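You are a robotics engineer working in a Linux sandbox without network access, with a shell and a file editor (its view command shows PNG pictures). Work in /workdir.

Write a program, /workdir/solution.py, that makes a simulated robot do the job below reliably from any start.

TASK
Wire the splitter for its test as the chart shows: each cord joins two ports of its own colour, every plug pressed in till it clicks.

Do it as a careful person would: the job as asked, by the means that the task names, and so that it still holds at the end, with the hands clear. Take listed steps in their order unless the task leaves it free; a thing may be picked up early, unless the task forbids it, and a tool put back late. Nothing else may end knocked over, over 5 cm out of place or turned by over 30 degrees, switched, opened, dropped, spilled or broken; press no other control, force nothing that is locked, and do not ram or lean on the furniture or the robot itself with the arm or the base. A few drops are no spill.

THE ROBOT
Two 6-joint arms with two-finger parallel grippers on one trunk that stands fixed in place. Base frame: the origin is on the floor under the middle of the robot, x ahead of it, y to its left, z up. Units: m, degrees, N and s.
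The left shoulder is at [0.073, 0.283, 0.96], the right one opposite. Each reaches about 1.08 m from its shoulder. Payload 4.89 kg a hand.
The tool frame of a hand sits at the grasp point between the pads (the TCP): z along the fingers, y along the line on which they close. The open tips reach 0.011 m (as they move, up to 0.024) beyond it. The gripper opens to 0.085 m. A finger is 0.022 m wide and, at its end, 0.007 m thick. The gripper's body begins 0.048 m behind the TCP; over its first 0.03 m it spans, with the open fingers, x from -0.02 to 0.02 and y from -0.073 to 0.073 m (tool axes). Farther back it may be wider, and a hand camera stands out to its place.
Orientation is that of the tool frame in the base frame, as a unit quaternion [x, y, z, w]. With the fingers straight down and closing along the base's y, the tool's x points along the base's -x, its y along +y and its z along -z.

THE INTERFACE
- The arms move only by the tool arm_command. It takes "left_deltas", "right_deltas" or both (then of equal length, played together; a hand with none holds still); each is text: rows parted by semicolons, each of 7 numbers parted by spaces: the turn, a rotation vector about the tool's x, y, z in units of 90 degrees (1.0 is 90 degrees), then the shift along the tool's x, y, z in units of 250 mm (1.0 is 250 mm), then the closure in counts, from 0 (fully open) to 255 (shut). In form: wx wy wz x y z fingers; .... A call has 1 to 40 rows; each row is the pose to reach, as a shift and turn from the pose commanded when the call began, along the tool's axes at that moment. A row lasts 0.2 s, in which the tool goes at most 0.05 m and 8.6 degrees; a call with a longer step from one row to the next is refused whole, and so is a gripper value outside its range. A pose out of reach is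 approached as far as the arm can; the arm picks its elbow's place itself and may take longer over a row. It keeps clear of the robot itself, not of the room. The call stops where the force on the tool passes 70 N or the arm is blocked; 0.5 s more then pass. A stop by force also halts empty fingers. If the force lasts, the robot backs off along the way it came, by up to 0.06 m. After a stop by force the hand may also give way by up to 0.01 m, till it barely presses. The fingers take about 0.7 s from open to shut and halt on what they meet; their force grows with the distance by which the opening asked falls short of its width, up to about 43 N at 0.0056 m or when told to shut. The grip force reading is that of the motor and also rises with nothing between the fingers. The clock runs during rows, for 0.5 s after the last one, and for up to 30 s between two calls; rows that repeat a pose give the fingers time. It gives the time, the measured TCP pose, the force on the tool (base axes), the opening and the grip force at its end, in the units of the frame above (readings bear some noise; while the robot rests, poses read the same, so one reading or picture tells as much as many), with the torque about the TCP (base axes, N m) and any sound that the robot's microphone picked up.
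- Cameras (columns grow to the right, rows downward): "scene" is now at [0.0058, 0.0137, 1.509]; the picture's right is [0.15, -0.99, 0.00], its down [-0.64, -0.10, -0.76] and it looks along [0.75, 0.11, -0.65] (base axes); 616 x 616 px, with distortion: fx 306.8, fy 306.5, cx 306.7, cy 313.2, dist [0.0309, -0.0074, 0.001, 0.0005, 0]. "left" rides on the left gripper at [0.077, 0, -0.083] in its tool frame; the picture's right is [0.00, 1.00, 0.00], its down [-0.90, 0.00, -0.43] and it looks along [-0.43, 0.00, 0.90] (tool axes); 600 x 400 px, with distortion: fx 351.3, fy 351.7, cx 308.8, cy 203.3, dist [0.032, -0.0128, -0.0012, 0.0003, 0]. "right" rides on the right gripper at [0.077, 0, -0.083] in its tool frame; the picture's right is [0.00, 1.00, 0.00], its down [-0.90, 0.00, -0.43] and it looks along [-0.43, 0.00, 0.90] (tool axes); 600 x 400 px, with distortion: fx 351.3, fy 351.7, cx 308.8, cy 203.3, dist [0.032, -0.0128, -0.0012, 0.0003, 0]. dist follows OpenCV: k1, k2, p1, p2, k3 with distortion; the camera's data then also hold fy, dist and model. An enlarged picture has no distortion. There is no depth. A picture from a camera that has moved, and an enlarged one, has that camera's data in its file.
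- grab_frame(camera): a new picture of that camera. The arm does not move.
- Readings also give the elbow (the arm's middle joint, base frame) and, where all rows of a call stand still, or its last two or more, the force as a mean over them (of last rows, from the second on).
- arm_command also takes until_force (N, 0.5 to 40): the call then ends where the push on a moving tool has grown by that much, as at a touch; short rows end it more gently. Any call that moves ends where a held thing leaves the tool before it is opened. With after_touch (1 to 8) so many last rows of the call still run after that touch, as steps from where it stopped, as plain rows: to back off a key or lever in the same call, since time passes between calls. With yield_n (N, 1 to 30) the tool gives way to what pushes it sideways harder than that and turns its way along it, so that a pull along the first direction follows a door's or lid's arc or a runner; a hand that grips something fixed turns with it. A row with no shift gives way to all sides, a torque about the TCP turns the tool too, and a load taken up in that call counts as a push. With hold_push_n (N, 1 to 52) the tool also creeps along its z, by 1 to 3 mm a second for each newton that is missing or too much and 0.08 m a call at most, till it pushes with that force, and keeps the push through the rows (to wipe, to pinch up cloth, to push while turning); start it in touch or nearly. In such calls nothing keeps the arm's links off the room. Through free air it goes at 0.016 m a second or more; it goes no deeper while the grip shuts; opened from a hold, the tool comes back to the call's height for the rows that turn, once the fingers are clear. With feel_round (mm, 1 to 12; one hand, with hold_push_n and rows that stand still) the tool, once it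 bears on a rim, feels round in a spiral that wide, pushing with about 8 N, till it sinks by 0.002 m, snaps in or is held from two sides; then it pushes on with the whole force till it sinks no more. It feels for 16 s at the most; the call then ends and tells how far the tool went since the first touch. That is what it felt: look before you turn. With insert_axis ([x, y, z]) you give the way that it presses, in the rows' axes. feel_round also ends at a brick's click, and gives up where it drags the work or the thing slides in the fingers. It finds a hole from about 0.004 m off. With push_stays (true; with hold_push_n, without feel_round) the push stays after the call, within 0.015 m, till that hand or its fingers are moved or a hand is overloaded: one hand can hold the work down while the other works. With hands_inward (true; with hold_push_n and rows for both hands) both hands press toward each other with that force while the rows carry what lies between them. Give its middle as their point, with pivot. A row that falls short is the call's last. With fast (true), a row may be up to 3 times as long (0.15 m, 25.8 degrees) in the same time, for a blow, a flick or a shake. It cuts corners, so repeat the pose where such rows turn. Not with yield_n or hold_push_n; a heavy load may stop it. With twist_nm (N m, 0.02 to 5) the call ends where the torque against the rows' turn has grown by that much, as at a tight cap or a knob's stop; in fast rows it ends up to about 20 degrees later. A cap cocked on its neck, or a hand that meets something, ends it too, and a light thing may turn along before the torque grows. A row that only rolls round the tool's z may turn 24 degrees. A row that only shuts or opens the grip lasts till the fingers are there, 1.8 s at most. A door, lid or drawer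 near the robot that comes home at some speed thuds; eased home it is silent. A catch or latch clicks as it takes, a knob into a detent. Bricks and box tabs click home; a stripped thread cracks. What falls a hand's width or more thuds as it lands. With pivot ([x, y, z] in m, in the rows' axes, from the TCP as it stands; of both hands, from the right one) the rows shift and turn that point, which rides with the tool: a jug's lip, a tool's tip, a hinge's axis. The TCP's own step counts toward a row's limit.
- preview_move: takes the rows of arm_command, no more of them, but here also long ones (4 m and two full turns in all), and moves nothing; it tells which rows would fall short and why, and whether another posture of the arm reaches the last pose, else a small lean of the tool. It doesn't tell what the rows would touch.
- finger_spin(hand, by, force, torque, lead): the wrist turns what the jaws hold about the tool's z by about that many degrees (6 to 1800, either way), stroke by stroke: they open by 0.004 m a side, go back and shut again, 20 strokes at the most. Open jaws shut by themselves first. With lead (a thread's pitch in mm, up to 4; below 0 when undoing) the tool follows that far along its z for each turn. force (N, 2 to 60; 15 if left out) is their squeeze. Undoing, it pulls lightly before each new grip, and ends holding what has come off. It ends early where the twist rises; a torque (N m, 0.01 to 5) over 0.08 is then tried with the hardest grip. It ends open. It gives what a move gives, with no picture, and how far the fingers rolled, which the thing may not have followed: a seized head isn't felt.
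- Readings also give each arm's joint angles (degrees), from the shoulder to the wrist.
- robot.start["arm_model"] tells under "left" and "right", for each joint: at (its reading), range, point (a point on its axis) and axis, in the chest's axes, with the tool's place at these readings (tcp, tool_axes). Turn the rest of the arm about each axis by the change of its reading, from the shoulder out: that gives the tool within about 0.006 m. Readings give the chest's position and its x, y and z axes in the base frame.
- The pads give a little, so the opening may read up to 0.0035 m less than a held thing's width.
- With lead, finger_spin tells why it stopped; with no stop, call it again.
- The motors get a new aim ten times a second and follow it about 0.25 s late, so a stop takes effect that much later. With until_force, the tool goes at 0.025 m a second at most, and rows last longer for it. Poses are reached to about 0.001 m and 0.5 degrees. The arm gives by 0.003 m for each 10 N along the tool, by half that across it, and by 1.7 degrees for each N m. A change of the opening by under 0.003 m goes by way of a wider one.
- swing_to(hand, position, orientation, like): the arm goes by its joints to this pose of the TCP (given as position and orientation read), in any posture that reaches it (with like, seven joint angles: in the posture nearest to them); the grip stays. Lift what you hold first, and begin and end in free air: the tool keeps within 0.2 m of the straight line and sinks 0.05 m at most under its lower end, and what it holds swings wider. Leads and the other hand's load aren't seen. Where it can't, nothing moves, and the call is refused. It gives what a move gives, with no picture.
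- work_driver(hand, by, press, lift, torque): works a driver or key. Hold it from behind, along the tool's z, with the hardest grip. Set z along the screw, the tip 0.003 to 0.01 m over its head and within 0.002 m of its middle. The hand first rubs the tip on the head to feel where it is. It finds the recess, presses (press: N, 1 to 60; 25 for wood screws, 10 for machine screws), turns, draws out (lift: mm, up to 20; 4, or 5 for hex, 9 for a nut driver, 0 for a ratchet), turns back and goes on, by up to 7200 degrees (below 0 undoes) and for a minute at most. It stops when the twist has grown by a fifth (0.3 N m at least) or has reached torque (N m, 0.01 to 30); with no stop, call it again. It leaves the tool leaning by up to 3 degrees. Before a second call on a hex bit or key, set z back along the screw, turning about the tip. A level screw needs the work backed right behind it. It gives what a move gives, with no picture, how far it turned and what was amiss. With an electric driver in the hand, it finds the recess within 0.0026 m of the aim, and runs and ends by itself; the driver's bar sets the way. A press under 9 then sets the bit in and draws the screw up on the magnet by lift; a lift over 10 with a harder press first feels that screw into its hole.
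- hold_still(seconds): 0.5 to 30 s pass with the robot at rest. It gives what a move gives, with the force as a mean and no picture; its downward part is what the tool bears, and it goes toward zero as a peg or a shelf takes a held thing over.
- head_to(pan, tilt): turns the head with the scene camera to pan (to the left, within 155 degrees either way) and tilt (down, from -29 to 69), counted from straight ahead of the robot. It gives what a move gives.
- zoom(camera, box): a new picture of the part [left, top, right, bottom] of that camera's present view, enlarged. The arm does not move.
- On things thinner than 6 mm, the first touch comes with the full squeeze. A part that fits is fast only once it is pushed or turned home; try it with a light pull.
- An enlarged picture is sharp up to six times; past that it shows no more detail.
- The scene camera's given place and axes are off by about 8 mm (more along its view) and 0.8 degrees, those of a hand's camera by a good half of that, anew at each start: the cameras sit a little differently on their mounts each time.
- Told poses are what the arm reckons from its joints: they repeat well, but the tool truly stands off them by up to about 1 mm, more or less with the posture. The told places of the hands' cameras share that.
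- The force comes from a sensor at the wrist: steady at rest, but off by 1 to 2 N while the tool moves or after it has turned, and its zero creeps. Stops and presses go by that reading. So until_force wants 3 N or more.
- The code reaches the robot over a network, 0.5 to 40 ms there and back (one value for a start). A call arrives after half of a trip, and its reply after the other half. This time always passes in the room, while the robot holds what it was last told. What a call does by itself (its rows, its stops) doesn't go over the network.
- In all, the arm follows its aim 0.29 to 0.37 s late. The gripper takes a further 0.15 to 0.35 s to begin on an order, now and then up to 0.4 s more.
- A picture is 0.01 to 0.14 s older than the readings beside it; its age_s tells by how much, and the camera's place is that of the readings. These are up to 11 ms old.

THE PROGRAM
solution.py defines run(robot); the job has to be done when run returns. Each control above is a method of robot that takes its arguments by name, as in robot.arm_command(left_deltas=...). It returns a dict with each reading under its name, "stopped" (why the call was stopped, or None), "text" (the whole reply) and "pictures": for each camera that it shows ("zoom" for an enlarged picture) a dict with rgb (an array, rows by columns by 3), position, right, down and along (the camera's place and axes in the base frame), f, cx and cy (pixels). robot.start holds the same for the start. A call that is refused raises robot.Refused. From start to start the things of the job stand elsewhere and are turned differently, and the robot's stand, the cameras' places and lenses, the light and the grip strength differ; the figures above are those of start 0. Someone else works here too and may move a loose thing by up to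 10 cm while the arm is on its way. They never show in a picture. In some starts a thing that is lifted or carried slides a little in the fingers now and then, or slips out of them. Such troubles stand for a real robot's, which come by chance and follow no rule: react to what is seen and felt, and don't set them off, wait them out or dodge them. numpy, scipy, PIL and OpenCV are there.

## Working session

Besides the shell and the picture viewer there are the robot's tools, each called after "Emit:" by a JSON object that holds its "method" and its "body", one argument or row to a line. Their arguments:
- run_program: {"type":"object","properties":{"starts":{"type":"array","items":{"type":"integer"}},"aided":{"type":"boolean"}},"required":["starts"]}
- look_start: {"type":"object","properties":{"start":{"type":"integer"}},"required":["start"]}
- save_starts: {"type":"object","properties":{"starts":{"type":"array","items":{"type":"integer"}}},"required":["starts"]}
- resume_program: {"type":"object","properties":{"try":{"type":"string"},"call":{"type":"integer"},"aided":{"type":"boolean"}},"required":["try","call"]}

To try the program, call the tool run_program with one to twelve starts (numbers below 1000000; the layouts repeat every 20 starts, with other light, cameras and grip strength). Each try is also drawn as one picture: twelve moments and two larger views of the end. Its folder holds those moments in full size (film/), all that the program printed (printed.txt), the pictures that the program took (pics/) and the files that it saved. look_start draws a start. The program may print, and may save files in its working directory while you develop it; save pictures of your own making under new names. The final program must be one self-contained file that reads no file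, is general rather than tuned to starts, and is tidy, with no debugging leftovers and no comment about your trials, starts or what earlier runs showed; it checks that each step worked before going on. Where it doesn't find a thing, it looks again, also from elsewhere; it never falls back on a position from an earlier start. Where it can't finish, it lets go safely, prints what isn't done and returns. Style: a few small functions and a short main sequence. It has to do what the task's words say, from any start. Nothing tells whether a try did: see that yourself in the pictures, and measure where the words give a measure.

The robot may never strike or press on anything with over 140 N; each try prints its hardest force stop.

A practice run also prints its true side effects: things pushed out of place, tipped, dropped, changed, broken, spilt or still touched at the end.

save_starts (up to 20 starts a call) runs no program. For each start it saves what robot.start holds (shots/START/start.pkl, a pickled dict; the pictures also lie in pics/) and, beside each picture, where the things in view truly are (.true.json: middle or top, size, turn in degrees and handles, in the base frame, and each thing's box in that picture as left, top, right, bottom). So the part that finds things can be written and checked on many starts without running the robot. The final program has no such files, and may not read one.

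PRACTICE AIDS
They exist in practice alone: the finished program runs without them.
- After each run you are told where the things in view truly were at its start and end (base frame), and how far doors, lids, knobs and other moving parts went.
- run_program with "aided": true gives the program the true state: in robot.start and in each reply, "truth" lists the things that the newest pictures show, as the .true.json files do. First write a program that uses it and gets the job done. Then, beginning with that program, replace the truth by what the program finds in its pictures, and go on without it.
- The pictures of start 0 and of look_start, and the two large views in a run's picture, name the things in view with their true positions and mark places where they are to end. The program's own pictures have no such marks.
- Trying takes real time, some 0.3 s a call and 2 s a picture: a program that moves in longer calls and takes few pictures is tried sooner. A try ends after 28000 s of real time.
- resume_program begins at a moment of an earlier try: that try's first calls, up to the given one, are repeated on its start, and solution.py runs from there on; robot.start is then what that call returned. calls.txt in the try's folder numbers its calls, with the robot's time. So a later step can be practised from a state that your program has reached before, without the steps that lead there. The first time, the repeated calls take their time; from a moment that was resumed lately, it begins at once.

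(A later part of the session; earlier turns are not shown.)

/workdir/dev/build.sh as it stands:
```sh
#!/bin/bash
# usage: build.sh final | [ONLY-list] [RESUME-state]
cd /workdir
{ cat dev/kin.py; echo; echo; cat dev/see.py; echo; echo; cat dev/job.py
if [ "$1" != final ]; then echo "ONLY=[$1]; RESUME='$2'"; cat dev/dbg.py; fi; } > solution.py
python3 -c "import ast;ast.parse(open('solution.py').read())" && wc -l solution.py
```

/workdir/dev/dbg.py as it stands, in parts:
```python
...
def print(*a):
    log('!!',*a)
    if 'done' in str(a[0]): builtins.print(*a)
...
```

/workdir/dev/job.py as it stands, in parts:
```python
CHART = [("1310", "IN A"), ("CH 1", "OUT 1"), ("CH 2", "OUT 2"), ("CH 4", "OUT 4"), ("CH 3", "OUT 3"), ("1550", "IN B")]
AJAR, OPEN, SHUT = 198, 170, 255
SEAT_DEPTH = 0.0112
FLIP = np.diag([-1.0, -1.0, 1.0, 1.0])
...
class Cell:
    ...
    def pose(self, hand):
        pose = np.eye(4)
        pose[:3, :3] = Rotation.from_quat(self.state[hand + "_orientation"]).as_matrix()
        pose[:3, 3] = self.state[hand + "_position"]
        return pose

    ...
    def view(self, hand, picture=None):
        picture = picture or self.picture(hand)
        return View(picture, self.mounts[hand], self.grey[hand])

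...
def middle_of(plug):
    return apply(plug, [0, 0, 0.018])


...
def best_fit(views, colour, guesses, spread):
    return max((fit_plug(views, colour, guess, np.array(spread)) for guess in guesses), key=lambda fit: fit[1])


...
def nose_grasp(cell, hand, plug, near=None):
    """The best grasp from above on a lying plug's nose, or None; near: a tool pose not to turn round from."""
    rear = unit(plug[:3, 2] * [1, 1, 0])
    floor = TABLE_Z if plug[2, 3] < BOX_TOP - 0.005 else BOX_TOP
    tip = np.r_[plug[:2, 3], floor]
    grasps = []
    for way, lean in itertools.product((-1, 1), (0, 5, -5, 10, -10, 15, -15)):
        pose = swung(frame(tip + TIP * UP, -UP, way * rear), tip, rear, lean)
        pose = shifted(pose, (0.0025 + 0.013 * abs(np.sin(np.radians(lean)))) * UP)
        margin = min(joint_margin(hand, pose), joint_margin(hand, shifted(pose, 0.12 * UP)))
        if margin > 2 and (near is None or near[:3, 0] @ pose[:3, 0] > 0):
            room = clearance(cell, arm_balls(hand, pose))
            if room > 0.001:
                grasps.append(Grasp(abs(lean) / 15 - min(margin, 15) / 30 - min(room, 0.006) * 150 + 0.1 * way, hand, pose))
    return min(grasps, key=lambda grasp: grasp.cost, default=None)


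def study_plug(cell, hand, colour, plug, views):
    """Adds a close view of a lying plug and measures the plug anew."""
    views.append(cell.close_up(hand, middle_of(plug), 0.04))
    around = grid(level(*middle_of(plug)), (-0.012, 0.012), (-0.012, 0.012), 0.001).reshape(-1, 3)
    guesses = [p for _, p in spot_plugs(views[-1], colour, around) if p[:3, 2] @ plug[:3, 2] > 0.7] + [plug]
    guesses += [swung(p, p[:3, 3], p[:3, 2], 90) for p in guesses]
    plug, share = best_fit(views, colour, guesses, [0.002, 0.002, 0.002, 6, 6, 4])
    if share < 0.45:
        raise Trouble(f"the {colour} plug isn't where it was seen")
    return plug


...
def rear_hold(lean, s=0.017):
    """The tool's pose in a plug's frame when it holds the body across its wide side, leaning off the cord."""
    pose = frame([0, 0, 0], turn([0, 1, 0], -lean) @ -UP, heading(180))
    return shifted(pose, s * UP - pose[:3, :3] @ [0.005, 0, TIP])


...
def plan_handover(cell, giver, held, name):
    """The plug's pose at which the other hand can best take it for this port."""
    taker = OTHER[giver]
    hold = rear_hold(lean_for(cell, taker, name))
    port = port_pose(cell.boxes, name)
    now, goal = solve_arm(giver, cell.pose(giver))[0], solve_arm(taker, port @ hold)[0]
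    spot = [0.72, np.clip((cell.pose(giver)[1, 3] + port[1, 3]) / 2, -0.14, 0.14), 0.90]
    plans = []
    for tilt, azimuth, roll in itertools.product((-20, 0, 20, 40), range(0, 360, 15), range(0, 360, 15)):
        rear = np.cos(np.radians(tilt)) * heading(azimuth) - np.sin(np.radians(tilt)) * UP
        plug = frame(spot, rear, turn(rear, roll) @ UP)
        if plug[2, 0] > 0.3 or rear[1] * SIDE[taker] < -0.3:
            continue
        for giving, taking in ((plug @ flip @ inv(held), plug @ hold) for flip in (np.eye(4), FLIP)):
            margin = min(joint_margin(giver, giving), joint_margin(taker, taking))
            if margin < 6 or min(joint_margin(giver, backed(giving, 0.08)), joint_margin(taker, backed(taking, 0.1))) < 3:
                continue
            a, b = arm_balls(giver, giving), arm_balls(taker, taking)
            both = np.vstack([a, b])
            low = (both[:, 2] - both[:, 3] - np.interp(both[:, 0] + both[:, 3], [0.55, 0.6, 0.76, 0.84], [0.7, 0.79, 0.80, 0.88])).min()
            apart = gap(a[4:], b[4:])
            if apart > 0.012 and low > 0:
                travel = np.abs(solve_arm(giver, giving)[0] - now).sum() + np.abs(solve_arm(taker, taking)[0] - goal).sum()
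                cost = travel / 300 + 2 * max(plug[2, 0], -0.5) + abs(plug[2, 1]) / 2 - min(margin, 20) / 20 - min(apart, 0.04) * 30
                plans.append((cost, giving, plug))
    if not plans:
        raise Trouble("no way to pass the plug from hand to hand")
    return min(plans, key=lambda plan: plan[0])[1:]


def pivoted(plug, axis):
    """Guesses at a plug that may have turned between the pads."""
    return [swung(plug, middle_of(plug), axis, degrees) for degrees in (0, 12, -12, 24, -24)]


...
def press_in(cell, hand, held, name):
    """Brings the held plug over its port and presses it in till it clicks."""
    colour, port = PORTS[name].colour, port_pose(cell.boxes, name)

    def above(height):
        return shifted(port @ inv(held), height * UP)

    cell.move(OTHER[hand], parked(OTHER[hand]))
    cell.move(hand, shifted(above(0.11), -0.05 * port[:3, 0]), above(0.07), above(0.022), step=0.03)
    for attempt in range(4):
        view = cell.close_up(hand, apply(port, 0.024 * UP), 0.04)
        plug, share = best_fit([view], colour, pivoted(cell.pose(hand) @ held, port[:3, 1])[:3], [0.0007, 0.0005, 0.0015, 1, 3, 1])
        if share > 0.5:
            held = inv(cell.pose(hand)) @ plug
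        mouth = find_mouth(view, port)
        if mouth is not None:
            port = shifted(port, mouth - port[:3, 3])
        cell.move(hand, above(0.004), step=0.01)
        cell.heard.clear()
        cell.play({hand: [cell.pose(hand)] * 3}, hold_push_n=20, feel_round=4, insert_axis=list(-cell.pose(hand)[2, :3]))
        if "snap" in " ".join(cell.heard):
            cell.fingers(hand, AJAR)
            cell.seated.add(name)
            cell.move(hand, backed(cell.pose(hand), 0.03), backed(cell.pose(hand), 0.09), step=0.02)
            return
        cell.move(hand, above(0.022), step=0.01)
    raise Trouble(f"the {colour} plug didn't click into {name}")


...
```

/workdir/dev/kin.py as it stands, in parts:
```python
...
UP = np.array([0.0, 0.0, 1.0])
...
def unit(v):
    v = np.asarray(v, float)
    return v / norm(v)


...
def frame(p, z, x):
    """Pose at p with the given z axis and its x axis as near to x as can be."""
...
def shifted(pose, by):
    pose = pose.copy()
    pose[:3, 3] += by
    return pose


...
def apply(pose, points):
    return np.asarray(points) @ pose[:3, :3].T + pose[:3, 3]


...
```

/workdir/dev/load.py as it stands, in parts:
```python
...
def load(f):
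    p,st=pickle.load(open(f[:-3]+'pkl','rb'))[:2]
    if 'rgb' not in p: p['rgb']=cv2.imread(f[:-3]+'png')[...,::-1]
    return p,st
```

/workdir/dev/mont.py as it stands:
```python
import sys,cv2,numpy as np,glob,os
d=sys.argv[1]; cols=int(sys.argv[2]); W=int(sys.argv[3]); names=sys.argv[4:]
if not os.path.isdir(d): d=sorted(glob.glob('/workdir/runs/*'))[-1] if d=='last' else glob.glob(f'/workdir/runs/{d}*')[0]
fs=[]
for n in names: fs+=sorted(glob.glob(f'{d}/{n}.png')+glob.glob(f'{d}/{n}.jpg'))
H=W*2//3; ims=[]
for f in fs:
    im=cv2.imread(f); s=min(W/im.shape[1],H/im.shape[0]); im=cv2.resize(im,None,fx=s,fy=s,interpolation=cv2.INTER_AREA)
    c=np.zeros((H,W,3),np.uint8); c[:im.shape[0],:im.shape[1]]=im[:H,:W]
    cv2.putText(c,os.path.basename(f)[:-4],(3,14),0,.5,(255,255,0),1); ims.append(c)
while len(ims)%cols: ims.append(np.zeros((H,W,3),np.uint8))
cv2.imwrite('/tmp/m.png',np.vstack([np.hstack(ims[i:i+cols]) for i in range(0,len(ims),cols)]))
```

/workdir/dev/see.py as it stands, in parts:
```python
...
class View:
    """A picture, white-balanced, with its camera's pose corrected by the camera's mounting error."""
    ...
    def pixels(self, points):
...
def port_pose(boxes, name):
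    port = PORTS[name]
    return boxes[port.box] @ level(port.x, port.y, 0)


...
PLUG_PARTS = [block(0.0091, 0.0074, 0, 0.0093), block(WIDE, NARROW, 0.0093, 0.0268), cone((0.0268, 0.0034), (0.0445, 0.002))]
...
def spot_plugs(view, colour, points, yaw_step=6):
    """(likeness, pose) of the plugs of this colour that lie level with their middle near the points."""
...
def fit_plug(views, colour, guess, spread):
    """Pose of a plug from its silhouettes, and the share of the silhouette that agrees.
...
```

```bash
cd /workdir; cat runs/011_start0/log.txt | cut -c1-260; ls runs/011_start0/o*.jpg | xargs -n1 basename | tr '\n' ' '; python3 dev/mont.py last 4 450 'o*study*' 'o*hand_over*' 'o*inspect*' 'o*press*' 'o*height*' end
```

```text
[28 34s]  adjust 65 {'splitter': '(893.1,135.3,802.1)-0.1', 'meter': '(892.8,-66.3,802.1)-4.5', 'source': '(888.9,313.5,802.1)14.3'}
[28 34s]  adjust 77 {'splitter': '(893.2,135.3,802.1)-0.0', 'meter': '(893.3,-66.4,802.1)-4.5', 'source': '(888.8,313.4,802.1)14.4'}
[28 34s]  adjust 75 {'splitter': '(893.2,135.3,802.1)-0.0', 'meter': '(893.2,-66.4,802.1)-4.5', 'source': '(888.8,313.4,802.1)14.4'}
[28 34s] ===== 1310 real 33
[31 43s]  plugs ['0.99(668.3,149.3,745.0)', '0.99(633.8,138.8,745.0)', '0.99(684.5,230.5,745.0)', '0.96(726.9,220.0,745.0)']
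[31 43s]  grasp right -1.50 (639.3,121.7,766.5) z[ 0.  0. -1.]
[33 48s]   fit 016_1310_study_plug_r 1.00 (-1.1,-0.3,-0.8) [-3. -1. -4.] (638.4,124.0,744.7) z[-0.3   0.95  0.05]
[35 50s]   fit 017_1310_study_plug_r 0.99 (-1.1,-0.8,-0.4) [-7. -1. -5.] (638.6,123.9,744.8) z[-0.3   0.95  0.12]
[39 56s]  picked 0.0084 (-0.3,0.0,21.3) z[-0.99 -0.   -0.12]
[39 56s]  plan giver (728.4,127.3,914.8) z[-0.41  0.59 -0.7 ] plug (720.0,140.0,900.0) z[0.66 0.66 0.34] x [ 0.67 -0.33 -0.66]
[42 62s]   fit 018_1310_hand_over_l 0.80 (-0.0,-1.2,0.2) [-7. -0. -0.] (720.5,139.3,900.9) z[0.62 0.74 0.26]
[48 68s]   fit 020_1310_inspect_hold_r 0.72 (-0.6,-1.0,0.6) [-0.  1. -0.] (720.8,139.4,902.1) z[0.63 0.74 0.25]
[48 68s]  hold 0.0099 tool in plug (-7.9,-0.1,39.4) z[ 0.51  0.01 -0.86]
[51 76s]   fit 021_1310_press_in_l 0.83 (3.5,0.3,-0.9) [  0. -11.   0.] (921.8,294.6,823.4) z[-0.18 -0.05  0.98]
[51 76s]   mouth 021_1310_press_in_l (-0.5,-0.1,0.0)
[53 78s]    cmd ['left_deltas'] stopped in row 3 (left hand): it sank and bears again, or is held from two sides; the commanded pose is now the measured one HEARD snap ['e the first touch: [0.0004, -0.0003, -0.0086]']
[56 86s]   fit 022_1310_height_in_port_l 0.65 (0.1,-0.3,2.6) [-1.  0. -0.] (918.6,294.0,793.5) z[-0.    0.01  1.  ]
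[56 86s]  height 2.6
[57 87s] ===== IN A real 92
[60 90s]  plugs ['0.99(684.5,230.5,745.0)', '0.98(687.2,153.0,745.0)', '0.81(734.0,212.7,745.0)']
[60 90s]  grasp right -1.50 (675.1,139.6,766.5) z[ 0.  0. -1.]
[62 94s]   fit 025_INA_study_plug_r 0.87 (-0.2,1.4,2.1) [-3.  2. 89.] (673.4,140.0,746.4) z[0.68 0.73 0.05]
[64 96s]   fit 026_INA_study_plug_r 0.96 (-1.1,-0.9,3.5) [-7.  6. 85.] (673.4,139.7,746.3) z[0.67 0.73 0.14]
[68 102s]  picked 0.0099 (-0.2,0.0,20.5) z[-0.99  0.   -0.14]
[68 102s]  plan giver (714.1,121.3,905.9) z[ 0.29  0.91 -0.29] plug (720.0,140.0,900.0) z[-0.91  0.24  0.34] x [-0.16 -0.96  0.24]
[71 114s]   fit 027_INA_hand_over_l 0.61 (-1.5,0.6,-0.3) [-0. -6. -0.] (720.8,141.5,900.1) z[-0.89  0.34  0.32]
[77 122s]   fit 029_INA_inspect_hold_r 0.77 (-1.4,0.7,1.1) [-1.  2.  0.] (720.4,143.2,900.7) z[-0.89  0.3   0.34]
[77 122s]  hold 0.0099 tool in plug (-8.0,-1.3,38.6) z[ 0.54  0.01 -0.84]
[80 134s]   fit 030_INA_press_in_l 0.95 (3.7,-0.4,-0.6) [  0. -11.   0.] (921.4,199.9,825.0) z[-0.19 -0.01  0.98]
[80 134s]   mouth 030_INA_press_in_l (-0.3,0.1,0.0)
[82 136s]    cmd ['left_deltas'] stopped in row 3 (left hand): it sank and bears again, or is held from two sides; the commanded pose is now the measured one HEARD snap ['ce the first touch: [0.0019, 0.0004, -0.0083]']
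[85 146s]   fit 031_INA_height_in_port_l 0.68 (-0.0,0.2,4.9) [-0.  0. -0.] (917.2,199.4,795.8) z[0. 0. 1.]
[85 146s]  height 4.9
[90 153s] !! not done: ['1550', 'CH 1', 'CH 2', 'CH 3', 'CH 4', 'IN B', 'OUT 1', 'OUT 2', 'OUT 3', 'OUT 4']
[90 153s] real 163
o014_1310_f_l.jpg o016_1310_study_plug_r.jpg o017_1310_study_plug_r.jpg o018_1310_hand_over_l.jpg o019_1310_inspect_hold_l.jpg o020_1310_inspect_hold_r.jpg o021_1310_press_in_l.jpg o022_1310_height_in_port_l.jpg o023_INA_f_l.jpg o025_INA_study_plug_r.jpg o026_INA_study_plug_r.jpg o027_INA_hand_over_l.jpg o028_INA_inspect_hold_l.jpg o029_INA_inspect_hold_r.jpg o030_INA_press_in_l.jpg o031_INA_height_in_port_l.jpg 
```

View /tmp/m.png

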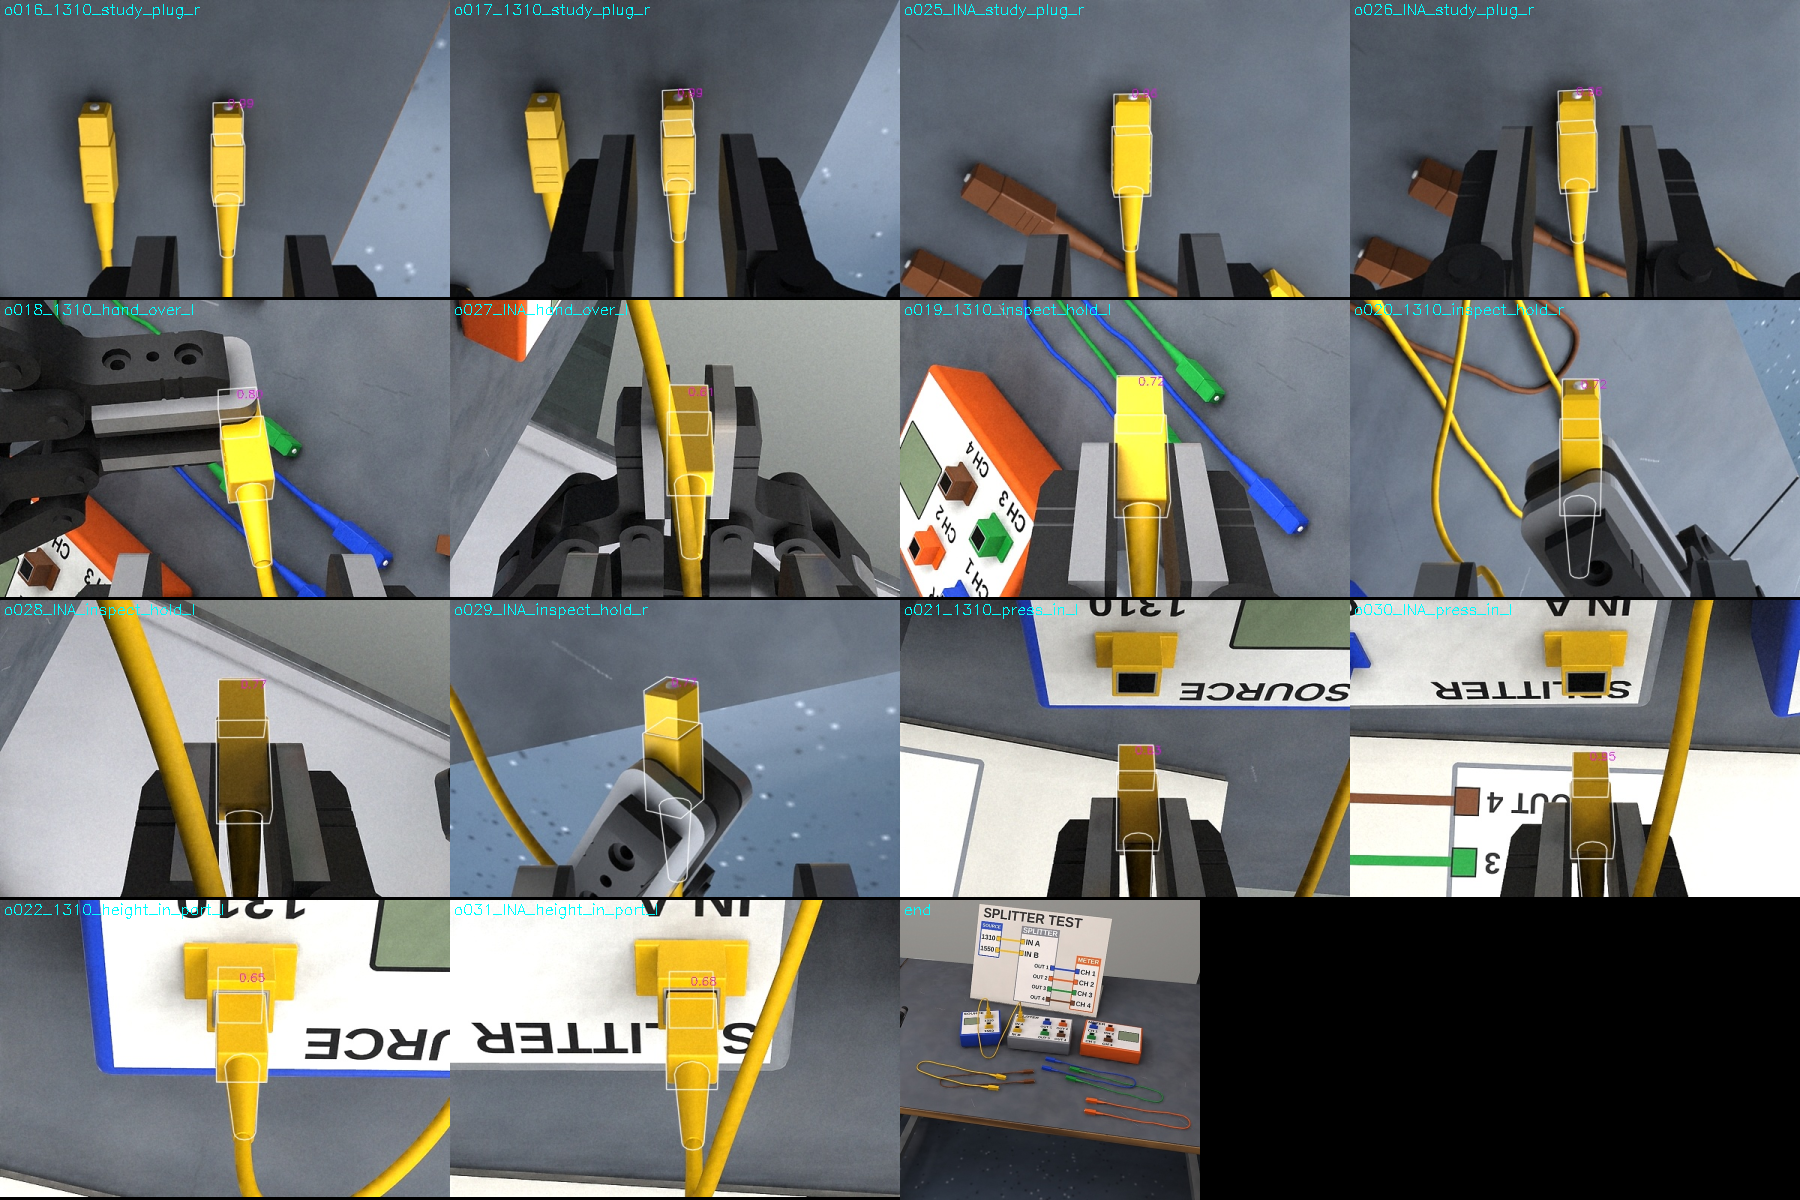

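```bash
cd /workdir; cat > dev/off.py <<'EOF'
for m in 'kin see job'.split(): exec(open(f'/workdir/dev/{m}.py').read())
import pickle,glob,sys,time
np.set_printoptions(precision=4,suppress=True,linewidth=220)
def L(run,n):
    f=sorted(glob.glob(f'/workdir/runs/{run}*/{n:03d}_*.pkl'))[0]
    p,st,c=pickle.load(open(f,'rb')); p['rgb']=cv2.imread(f[:-3]+'jpg')[...,::-1]
    v=View(p,c['mounts'][c['hand']],c['grey'][c['hand']]); v.raw=p['rgb']; v.st=st; v.c=c; v.hand=c['hand']; v.p=p
    return v
def pose_of(st,hand):
    T=np.eye(4); T[:3,:3]=Rotation.from_quat(st[hand+'_orientation']).as_matrix(); T[:3,3]=st[hand+'_position']; return T
def mm(v): return '('+','.join(f'{x*1e3:.1f}' for x in v)+')'
def rel(a,b):
    d=inv(a)@b; return mm(d[:3,3])+str(Rotation.from_matrix(d[:3,:3]).as_rotvec(degrees=True).round(1))
def draw(view,plugs,k=2,size=300,tint=None):
    im=np.clip(view.raw[...,::-1]*1.4,0,255).astype(np.uint8) if tint is None else cv2.cvtColor((tint*200).astype(np.uint8),cv2.COLOR_GRAY2BGR)
    im=cv2.resize(im,None,fx=k,fy=k,interpolation=cv2.INTER_CUBIC)
    for plug,col in zip(plugs,[(255,255,255),(255,0,255),(0,255,0)]):
        for part in PLUG_PARTS:
            cv2.polylines(im,[cv2.convexHull((((view.pixels(apply(plug,part))+.5)*k-.5)*16).astype(np.int32))],True,col,1,cv2.LINE_AA,4)
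    c=(view.pixels(middle_of(plugs[0]))*k).astype(int); im=cv2.copyMakeBorder(im,400,400,400,400,0)
    return im[c[1]+400-size:c[1]+400+size,c[0]+400-size//2:c[0]+400+size//2]
def sheet(ims,cols):
    while len(ims)%cols: ims.append(ims[0]*0)
    cv2.imwrite('/tmp/m.png',np.vstack([np.hstack(ims[i:i+cols]) for i in range(0,len(ims),cols)]))
EOF
cat > /tmp/t.py <<'EOF'
exec(open('/workdir/dev/off.py').read())
ims=[]
for a,b,h,s,name in ((19,20,21,22,'1310'),(28,29,30,31,'IN A')):
    va,vb,vh,vs=[L('011',n) for n in (a,b,h,s)]
    B=pose_of(va.st,'left'); P,q=fit_plug([va,vb],'yellow',B@inv(rear_hold(30)),np.array([0.002, 0.001, 0.002, 2, 6, 2]))
    g=pose_of(vh.st,'left')@inv(B)@P
    R=[fit_plug([vh],'yellow',x,np.array([0.0007, 0.0005, 0.0015, 1, 3, 1])) for x in pivoted(g,g[:3,1])[:3]]
    for r in R: print(round(r[1],2),rel(g,r[0]))
    seat=shifted(port_pose(vs.c['boxes'],name),-SEAT_DEPTH*UP)
    ims+=[draw(va,[P],1.5),draw(vh,[g,R[2][0]],2.5),draw(vs,[seat],2)]
sheet(ims,6)
EOF
python3 /tmp/t.py
```

```text
0.79 (0.2,0.4,0.4)[ 0.2 -0.2 -0. ]
0.78 (-3.1,0.2,1.6)[-0.3 11.6  0.2]
0.85 (3.4,0.4,-0.8)[  0.3 -10.7   0.1]
0.88 (0.6,-0.5,0.3)[-0.1 -0.9  0.2]
0.82 (-3.8,-0.5,-0.8)[-0.2 12.1  0.1]
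0.9 (3.7,-0.4,-0.7)[  0.1 -11.2   0.1]
```

View /tmp/m.png

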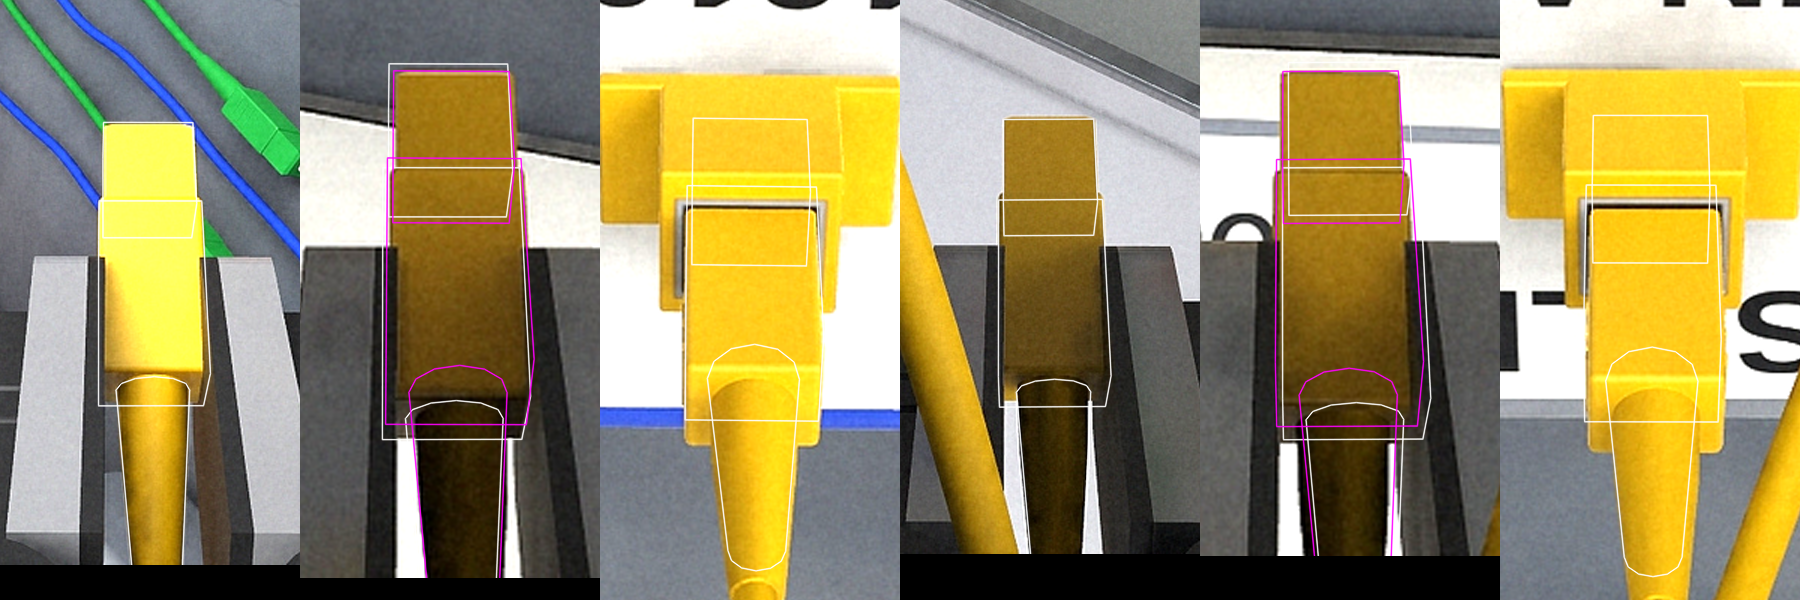

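```bash
cd /workdir; python3 - <<'EOF'
s=open('dev/job.py').read()
s=s.replace('SEAT_DEPTH = 0.0112','SEAT_DEPTH = 0.0087')
s=s.replace('''    return max((fit_plug(views, colour, guess, np.array(spread)) for guess in guesses), key=lambda fit: fit[1])''',
'''    """The best fit from any of the guesses; the first is preferred."""
    fits = [fit_plug(views, colour, guess, np.array(spread)) for guess in guesses]
    return max(fits, key=lambda fit: fit[1] + 0.1 * (fit is fits[0]))''')
s=s.replace('''pivoted(cell.pose(hand) @ held, port[:3, 1])[:3], [0.0007''','''[cell.pose(hand) @ held], [0.0007''')
s=s.replace('''    guesses = [p for _, p in spot_plugs(views[-1], colour, around) if p[:3, 2] @ plug[:3, 2] > 0.7] + [plug]
''','''    rear = unit(plug[:3, 2] * [1, 1, 0])
    guesses = [p for _, p in spot_plugs(views[-1], colour, around) if p[:3, 2] @ rear > 0.7]
    guesses.append(frame(plug[:3, 3], rear, np.cross(UP, rear)))
''').replace('[0.002, 0.002, 0.002, 6, 6, 4]','[0.0015, 0.0015, 0.002, 2.5, 2.5, 3]')
s=s.replace('''    plans = []
    for tilt, az''','''    anchors = [port_pose(cell.boxes, end)[:3, 3] for ends in CHART for end in ends if name in ends and end in cell.seated]
    hang = unit(sum(3 * (anchor - spot) for anchor in anchors) - UP)
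    plans = []
    for tilt, az''')
s=s.replace('''travel / 300 + 2 * max(plug[2, 0], -0.5) +''','''travel / 300 - 2 * min(plug[:3, 0] @ hang, 0.5) +''')
open('dev/job.py','w').write(s)
EOF
dev/build.sh
```

```text
1048 solution.py
```

Emit:
{"method": "run_program", "body": {
  "starts": [0,1,2,3]
}}

```text
start 0: the program ran to its end; ended at 924 s after 577 calls; force stops 0; side effects: none; picture: runs/012_start0/film.png
truly, at the start (base frame, m): yellow test cord middle [0.611, 0.271, 0.742]; yellow test plug middle [0.632, 0.144, 0.745], turned 164.0 degrees; yellow test plug middle [0.666, 0.155, 0.745], turned 172.0 degrees; yellow test cord middle [0.72, 0.355, 0.743]; yellow test plug middle [0.684, 0.235, 0.745], turned -89.0 degrees; yellow test plug middle [0.726, 0.224, 0.745], turned -97.0 degrees; blue test cord middle [0.775, -0.036, 0.742]; blue test plug middle [0.776, 0.093, 0.745], turned 127.0 degrees; blue test plug middle [0.811, 0.087, 0.745], turned 143.0 degrees; orange test cord middle [0.658, -0.159, 0.742]; orange test plug middle [0.647, -0.031, 0.745], turned 88.0 degrees; orange test plug middle [0.683, -0.033, 0.745], turned 80.0 degrees; green test cord middle [0.742, -0.103, 0.742]; green test plug middle [0.748, 0.025, 0.745], turned 78.0 degrees; green test plug middle [0.783, 0.018, 0.745], turned 79.0 degrees; brown test cord middle [0.708, 0.276, 0.742]
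truly, at the end (base frame, m): yellow test cord middle [0.854, 0.267, 0.801]; yellow test plug middle [0.918, 0.294, 0.813], turned -76.0 degrees; yellow test plug middle [0.917, 0.199, 0.813], turned 90.0 degrees; yellow test cord middle [0.82, 0.306, 0.777]; yellow test plug middle [0.872, 0.282, 0.813], turned -75.0 degrees; yellow test plug middle [0.72, 0.159, 0.746], turned -36.0 degrees; blue test cord middle [0.853, -0.057, 0.776]; blue test plug middle [0.921, -0.013, 0.813], turned -94.0 degrees; blue test plug middle [0.822, 0.086, 0.744], turned -173.0 degrees; orange test cord middle [0.859, -0.014, 0.804]; orange test plug middle [0.918, -0.059, 0.813], turned -95.0 degrees; orange test plug middle [0.917, 0.075, 0.813], turned 90.0 degrees; green test cord middle [0.805, -0.072, 0.779]; green test plug middle [0.874, -0.009, 0.813], turned -95.0 degrees; green test plug middle [0.71, 0.05, 0.746], turned -153.0 degrees; brown test cord middle [0.792, -0.042, 0.791]
not done: ['IN B', 'OUT 1', 'OUT 3', 'OUT 4']

start 1: the program ran to its end; ended at 1251 s after 697 calls; force stops 0; side effects: none; picture: runs/012_start1/film.png
truly, at the start (base frame, m): yellow test cord middle [0.63, 0.299, 0.742]; yellow test plug middle [0.632, 0.171, 0.745], turned 100.0 degrees; yellow test plug middle [0.668, 0.177, 0.745], turned 92.0 degrees; yellow test cord middle [0.704, 0.303, 0.742]; yellow test plug middle [0.697, 0.175, 0.745], turned 96.0 degrees; yellow test plug middle [0.733, 0.178, 0.745], turned 88.0 degrees; blue test cord middle [0.774, -0.187, 0.742]; blue test plug middle [0.769, -0.059, 0.745], turned 85.0 degrees; blue test plug middle [0.804, -0.063, 0.745], turned 77.0 degrees; orange test cord middle [0.604, -0.059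, 0.741]; orange test plug middle [0.639, 0.064, 0.745], turned -18.0 degrees; orange test plug middle [0.672, 0.05, 0.745], turned -11.0 degrees; green test cord middle [0.677, -0.201, 0.742]; green test plug middle [0.656, -0.075, 0.745], turned 92.0 degrees; green test plug middle [0.692, -0.074, 0.745], turned 84.0 degrees; brown test cord middle [0.789, 0.179, 0.742]
truly, at the end (base frame, m): yellow test cord middle [0.854, 0.205, 0.809]; yellow test plug middle [0.93, 0.184, 0.813], turned -87.0 degrees; yellow test plug middle [0.882, 0.182, 0.814], turned 93.0 degrees; yellow test cord middle [0.812, 0.163, 0.773]; yellow test plug middle [0.724, 0.089, 0.745], turned 178.0 degrees; yellow test plug middle [0.694, 0.146, 0.747], turned -28.0 degrees; blue test cord middle [0.855, -0.07, 0.805]; blue test plug middle [0.917, -0.109, 0.813], turned -90.0 degrees; blue test plug middle [0.909, 0.021, 0.813], turned 104.0 degrees; orange test cord middle [0.855, -0.102, 0.807]; orange test plug middle [0.917, -0.155, 0.813], turned -90.0 degrees; orange test plug middle [0.919, -0.023, 0.813], turned 104.0 degrees; green test cord middle [0.763, -0.043, 0.776]; green test plug middle [0.682, 0.061, 0.747], turned 169.0 degrees; green test plug middle [0.869, -0.109, 0.813], turned -90.0 degrees; brown test cord middle [0.808, -0.008, 0.77]
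not done: ['IN A', 'IN B', 'OUT 3', 'OUT 4']

start 2: the program ran to its end; ended at 876 s after 573 calls; force stops 0; side effects: none; picture: runs/012_start2/film.png
truly, at the start (base frame, m): yellow test cord middle [0.597, 0.269, 0.739]; yellow test plug middle [0.648, 0.152, 0.745], turned -141.0 degrees; yellow test plug middle [0.678, 0.171, 0.745], turned -169.0 degrees; yellow test cord middle [0.709, 0.147, 0.742]; yellow test plug middle [0.661, 0.028, 0.745], turned 75.0 degrees; yellow test plug middle [0.696, 0.019, 0.745], turned 77.0 degrees; blue test cord middle [0.773, -0.248, 0.743]; blue test plug middle [0.775, -0.12, 0.745], turned -101.0 degrees; blue test plug middle [0.811, -0.125, 0.745], turned -101.0 degrees; orange test cord middle [0.777, -0.122, 0.742]; orange test plug middle [0.744, 0.002, 0.745], turned 94.0 degrees; orange test plug middle [0.779, 0.006, 0.745], turned 92.0 degrees; green test cord middle [0.709, -0.251, 0.742]; green test plug middle [0.706, -0.112, 0.745], turned 94.0 degrees; green test plug middle [0.739, -0.139, 0.745], turned -82.0 degrees; brown test cord middle [0.769, 0.24, 0.742]
truly, at the end (base frame, m): yellow test cord middle [0.858, 0.217, 0.777]; yellow test plug middle [0.928, 0.186, 0.813], turned -82.0 degrees; yellow test plug middle [0.76, 0.091, 0.744], turned -60.0 degrees; yellow test cord middle [0.709, 0.146, 0.742]; yellow test plug middle [0.661, 0.028, 0.745], turned 75.0 degrees; yellow test plug middle [0.696, 0.019, 0.745], turned 77.0 degrees; blue test cord middle [0.837, -0.189, 0.784]; blue test plug middle [0.929, -0.1, 0.813], turned -85.0 degrees; blue test plug middle [0.716, -0.166, 0.746], turned -11.0 degrees; orange test cord middle [0.866, -0.109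, 0.802]; orange test plug middle [0.933, -0.146, 0.813], turned -85.0 degrees; orange test plug middle [0.917, -0.025, 0.813], turned 90.0 degrees; green test cord middle [0.84, -0.067, 0.808]; green test plug middle [0.881, -0.104, 0.813], turned -85.0 degrees; green test plug middle [0.869, 0.021, 0.813], turned -90.0 degrees; brown test cord middle [0.814, -0.078, 0.776]
not done: ['1550', 'IN A', 'IN B', 'OUT 1', 'OUT 4']

start 3: the program ran to its end; ended at 1114 s after 717 calls; force stops 0; side effects: none; picture: runs/012_start3/film.png
truly, at the start (base frame, m): yellow test cord middle [0.73, 0.124, 0.742]; yellow test plug middle [0.739, 0.007, 0.745], turned 71.0 degrees; yellow test plug middle [0.774, 0.002, 0.745], turned 90.0 degrees; yellow test cord middle [0.617, 0.145, 0.742]; yellow test plug middle [0.662, 0.025, 0.745], turned 174.0 degrees; yellow test plug middle [0.693, 0.042, 0.745], turned -170.0 degrees; blue test cord middle [0.801, -0.22, 0.742]; blue test plug middle [0.766, -0.096, 0.745], turned 98.0 degrees; blue test plug middle [0.802, -0.091, 0.745], turned 91.0 degrees; orange test cord middle [0.659, -0.182, 0.742]; orange test plug middle [0.636, -0.056, 0.745], turned 93.0 degrees; orange test plug middle [0.672, -0.055, 0.745], turned 85.0 degrees; green test cord middle [0.712, -0.236, 0.742]; green test plug middle [0.702, -0.109, 0.745], turned 87.0 degrees; green test plug middle [0.738, -0.111, 0.745], turned 80.0 degrees; brown test cord middle [0.777, 0.259, 0.742]
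truly, at the end (base frame, m): yellow test cord middle [0.848, 0.165, 0.793]; yellow test plug middle [0.826, 0.05, 0.758], turned -161.0 degrees; yellow test plug middle [0.917, 0.099, 0.813], turned -90.0 degrees; yellow test cord middle [0.823, 0.186, 0.774]; yellow test plug middle [0.917, 0.179, 0.813], turned -102.0 degrees; yellow test plug middle [0.716, 0.045, 0.745], turned -43.0 degrees; blue test cord middle [0.862, -0.068, 0.811]; blue test plug middle [0.937, -0.114, 0.813], turned -102.0 degrees; blue test plug middle [0.917, 0.021, 0.813], turned 90.0 degrees; orange test cord middle [0.859, -0.105, 0.8]; orange test plug middle [0.927, -0.159, 0.813], turned -102.0 degrees; orange test plug middle [0.917, -0.025, 0.813], turned 90.0 degrees; green test cord middle [0.832, -0.049, 0.807]; green test plug middle [0.89, -0.104, 0.813], turned -102.0 degrees; green test plug middle [0.869, 0.021, 0.813], turned 90.0 degrees; brown test cord middle [0.867, 0.02, 0.81]
not done: ['1550', 'IN B', 'OUT 4']
```

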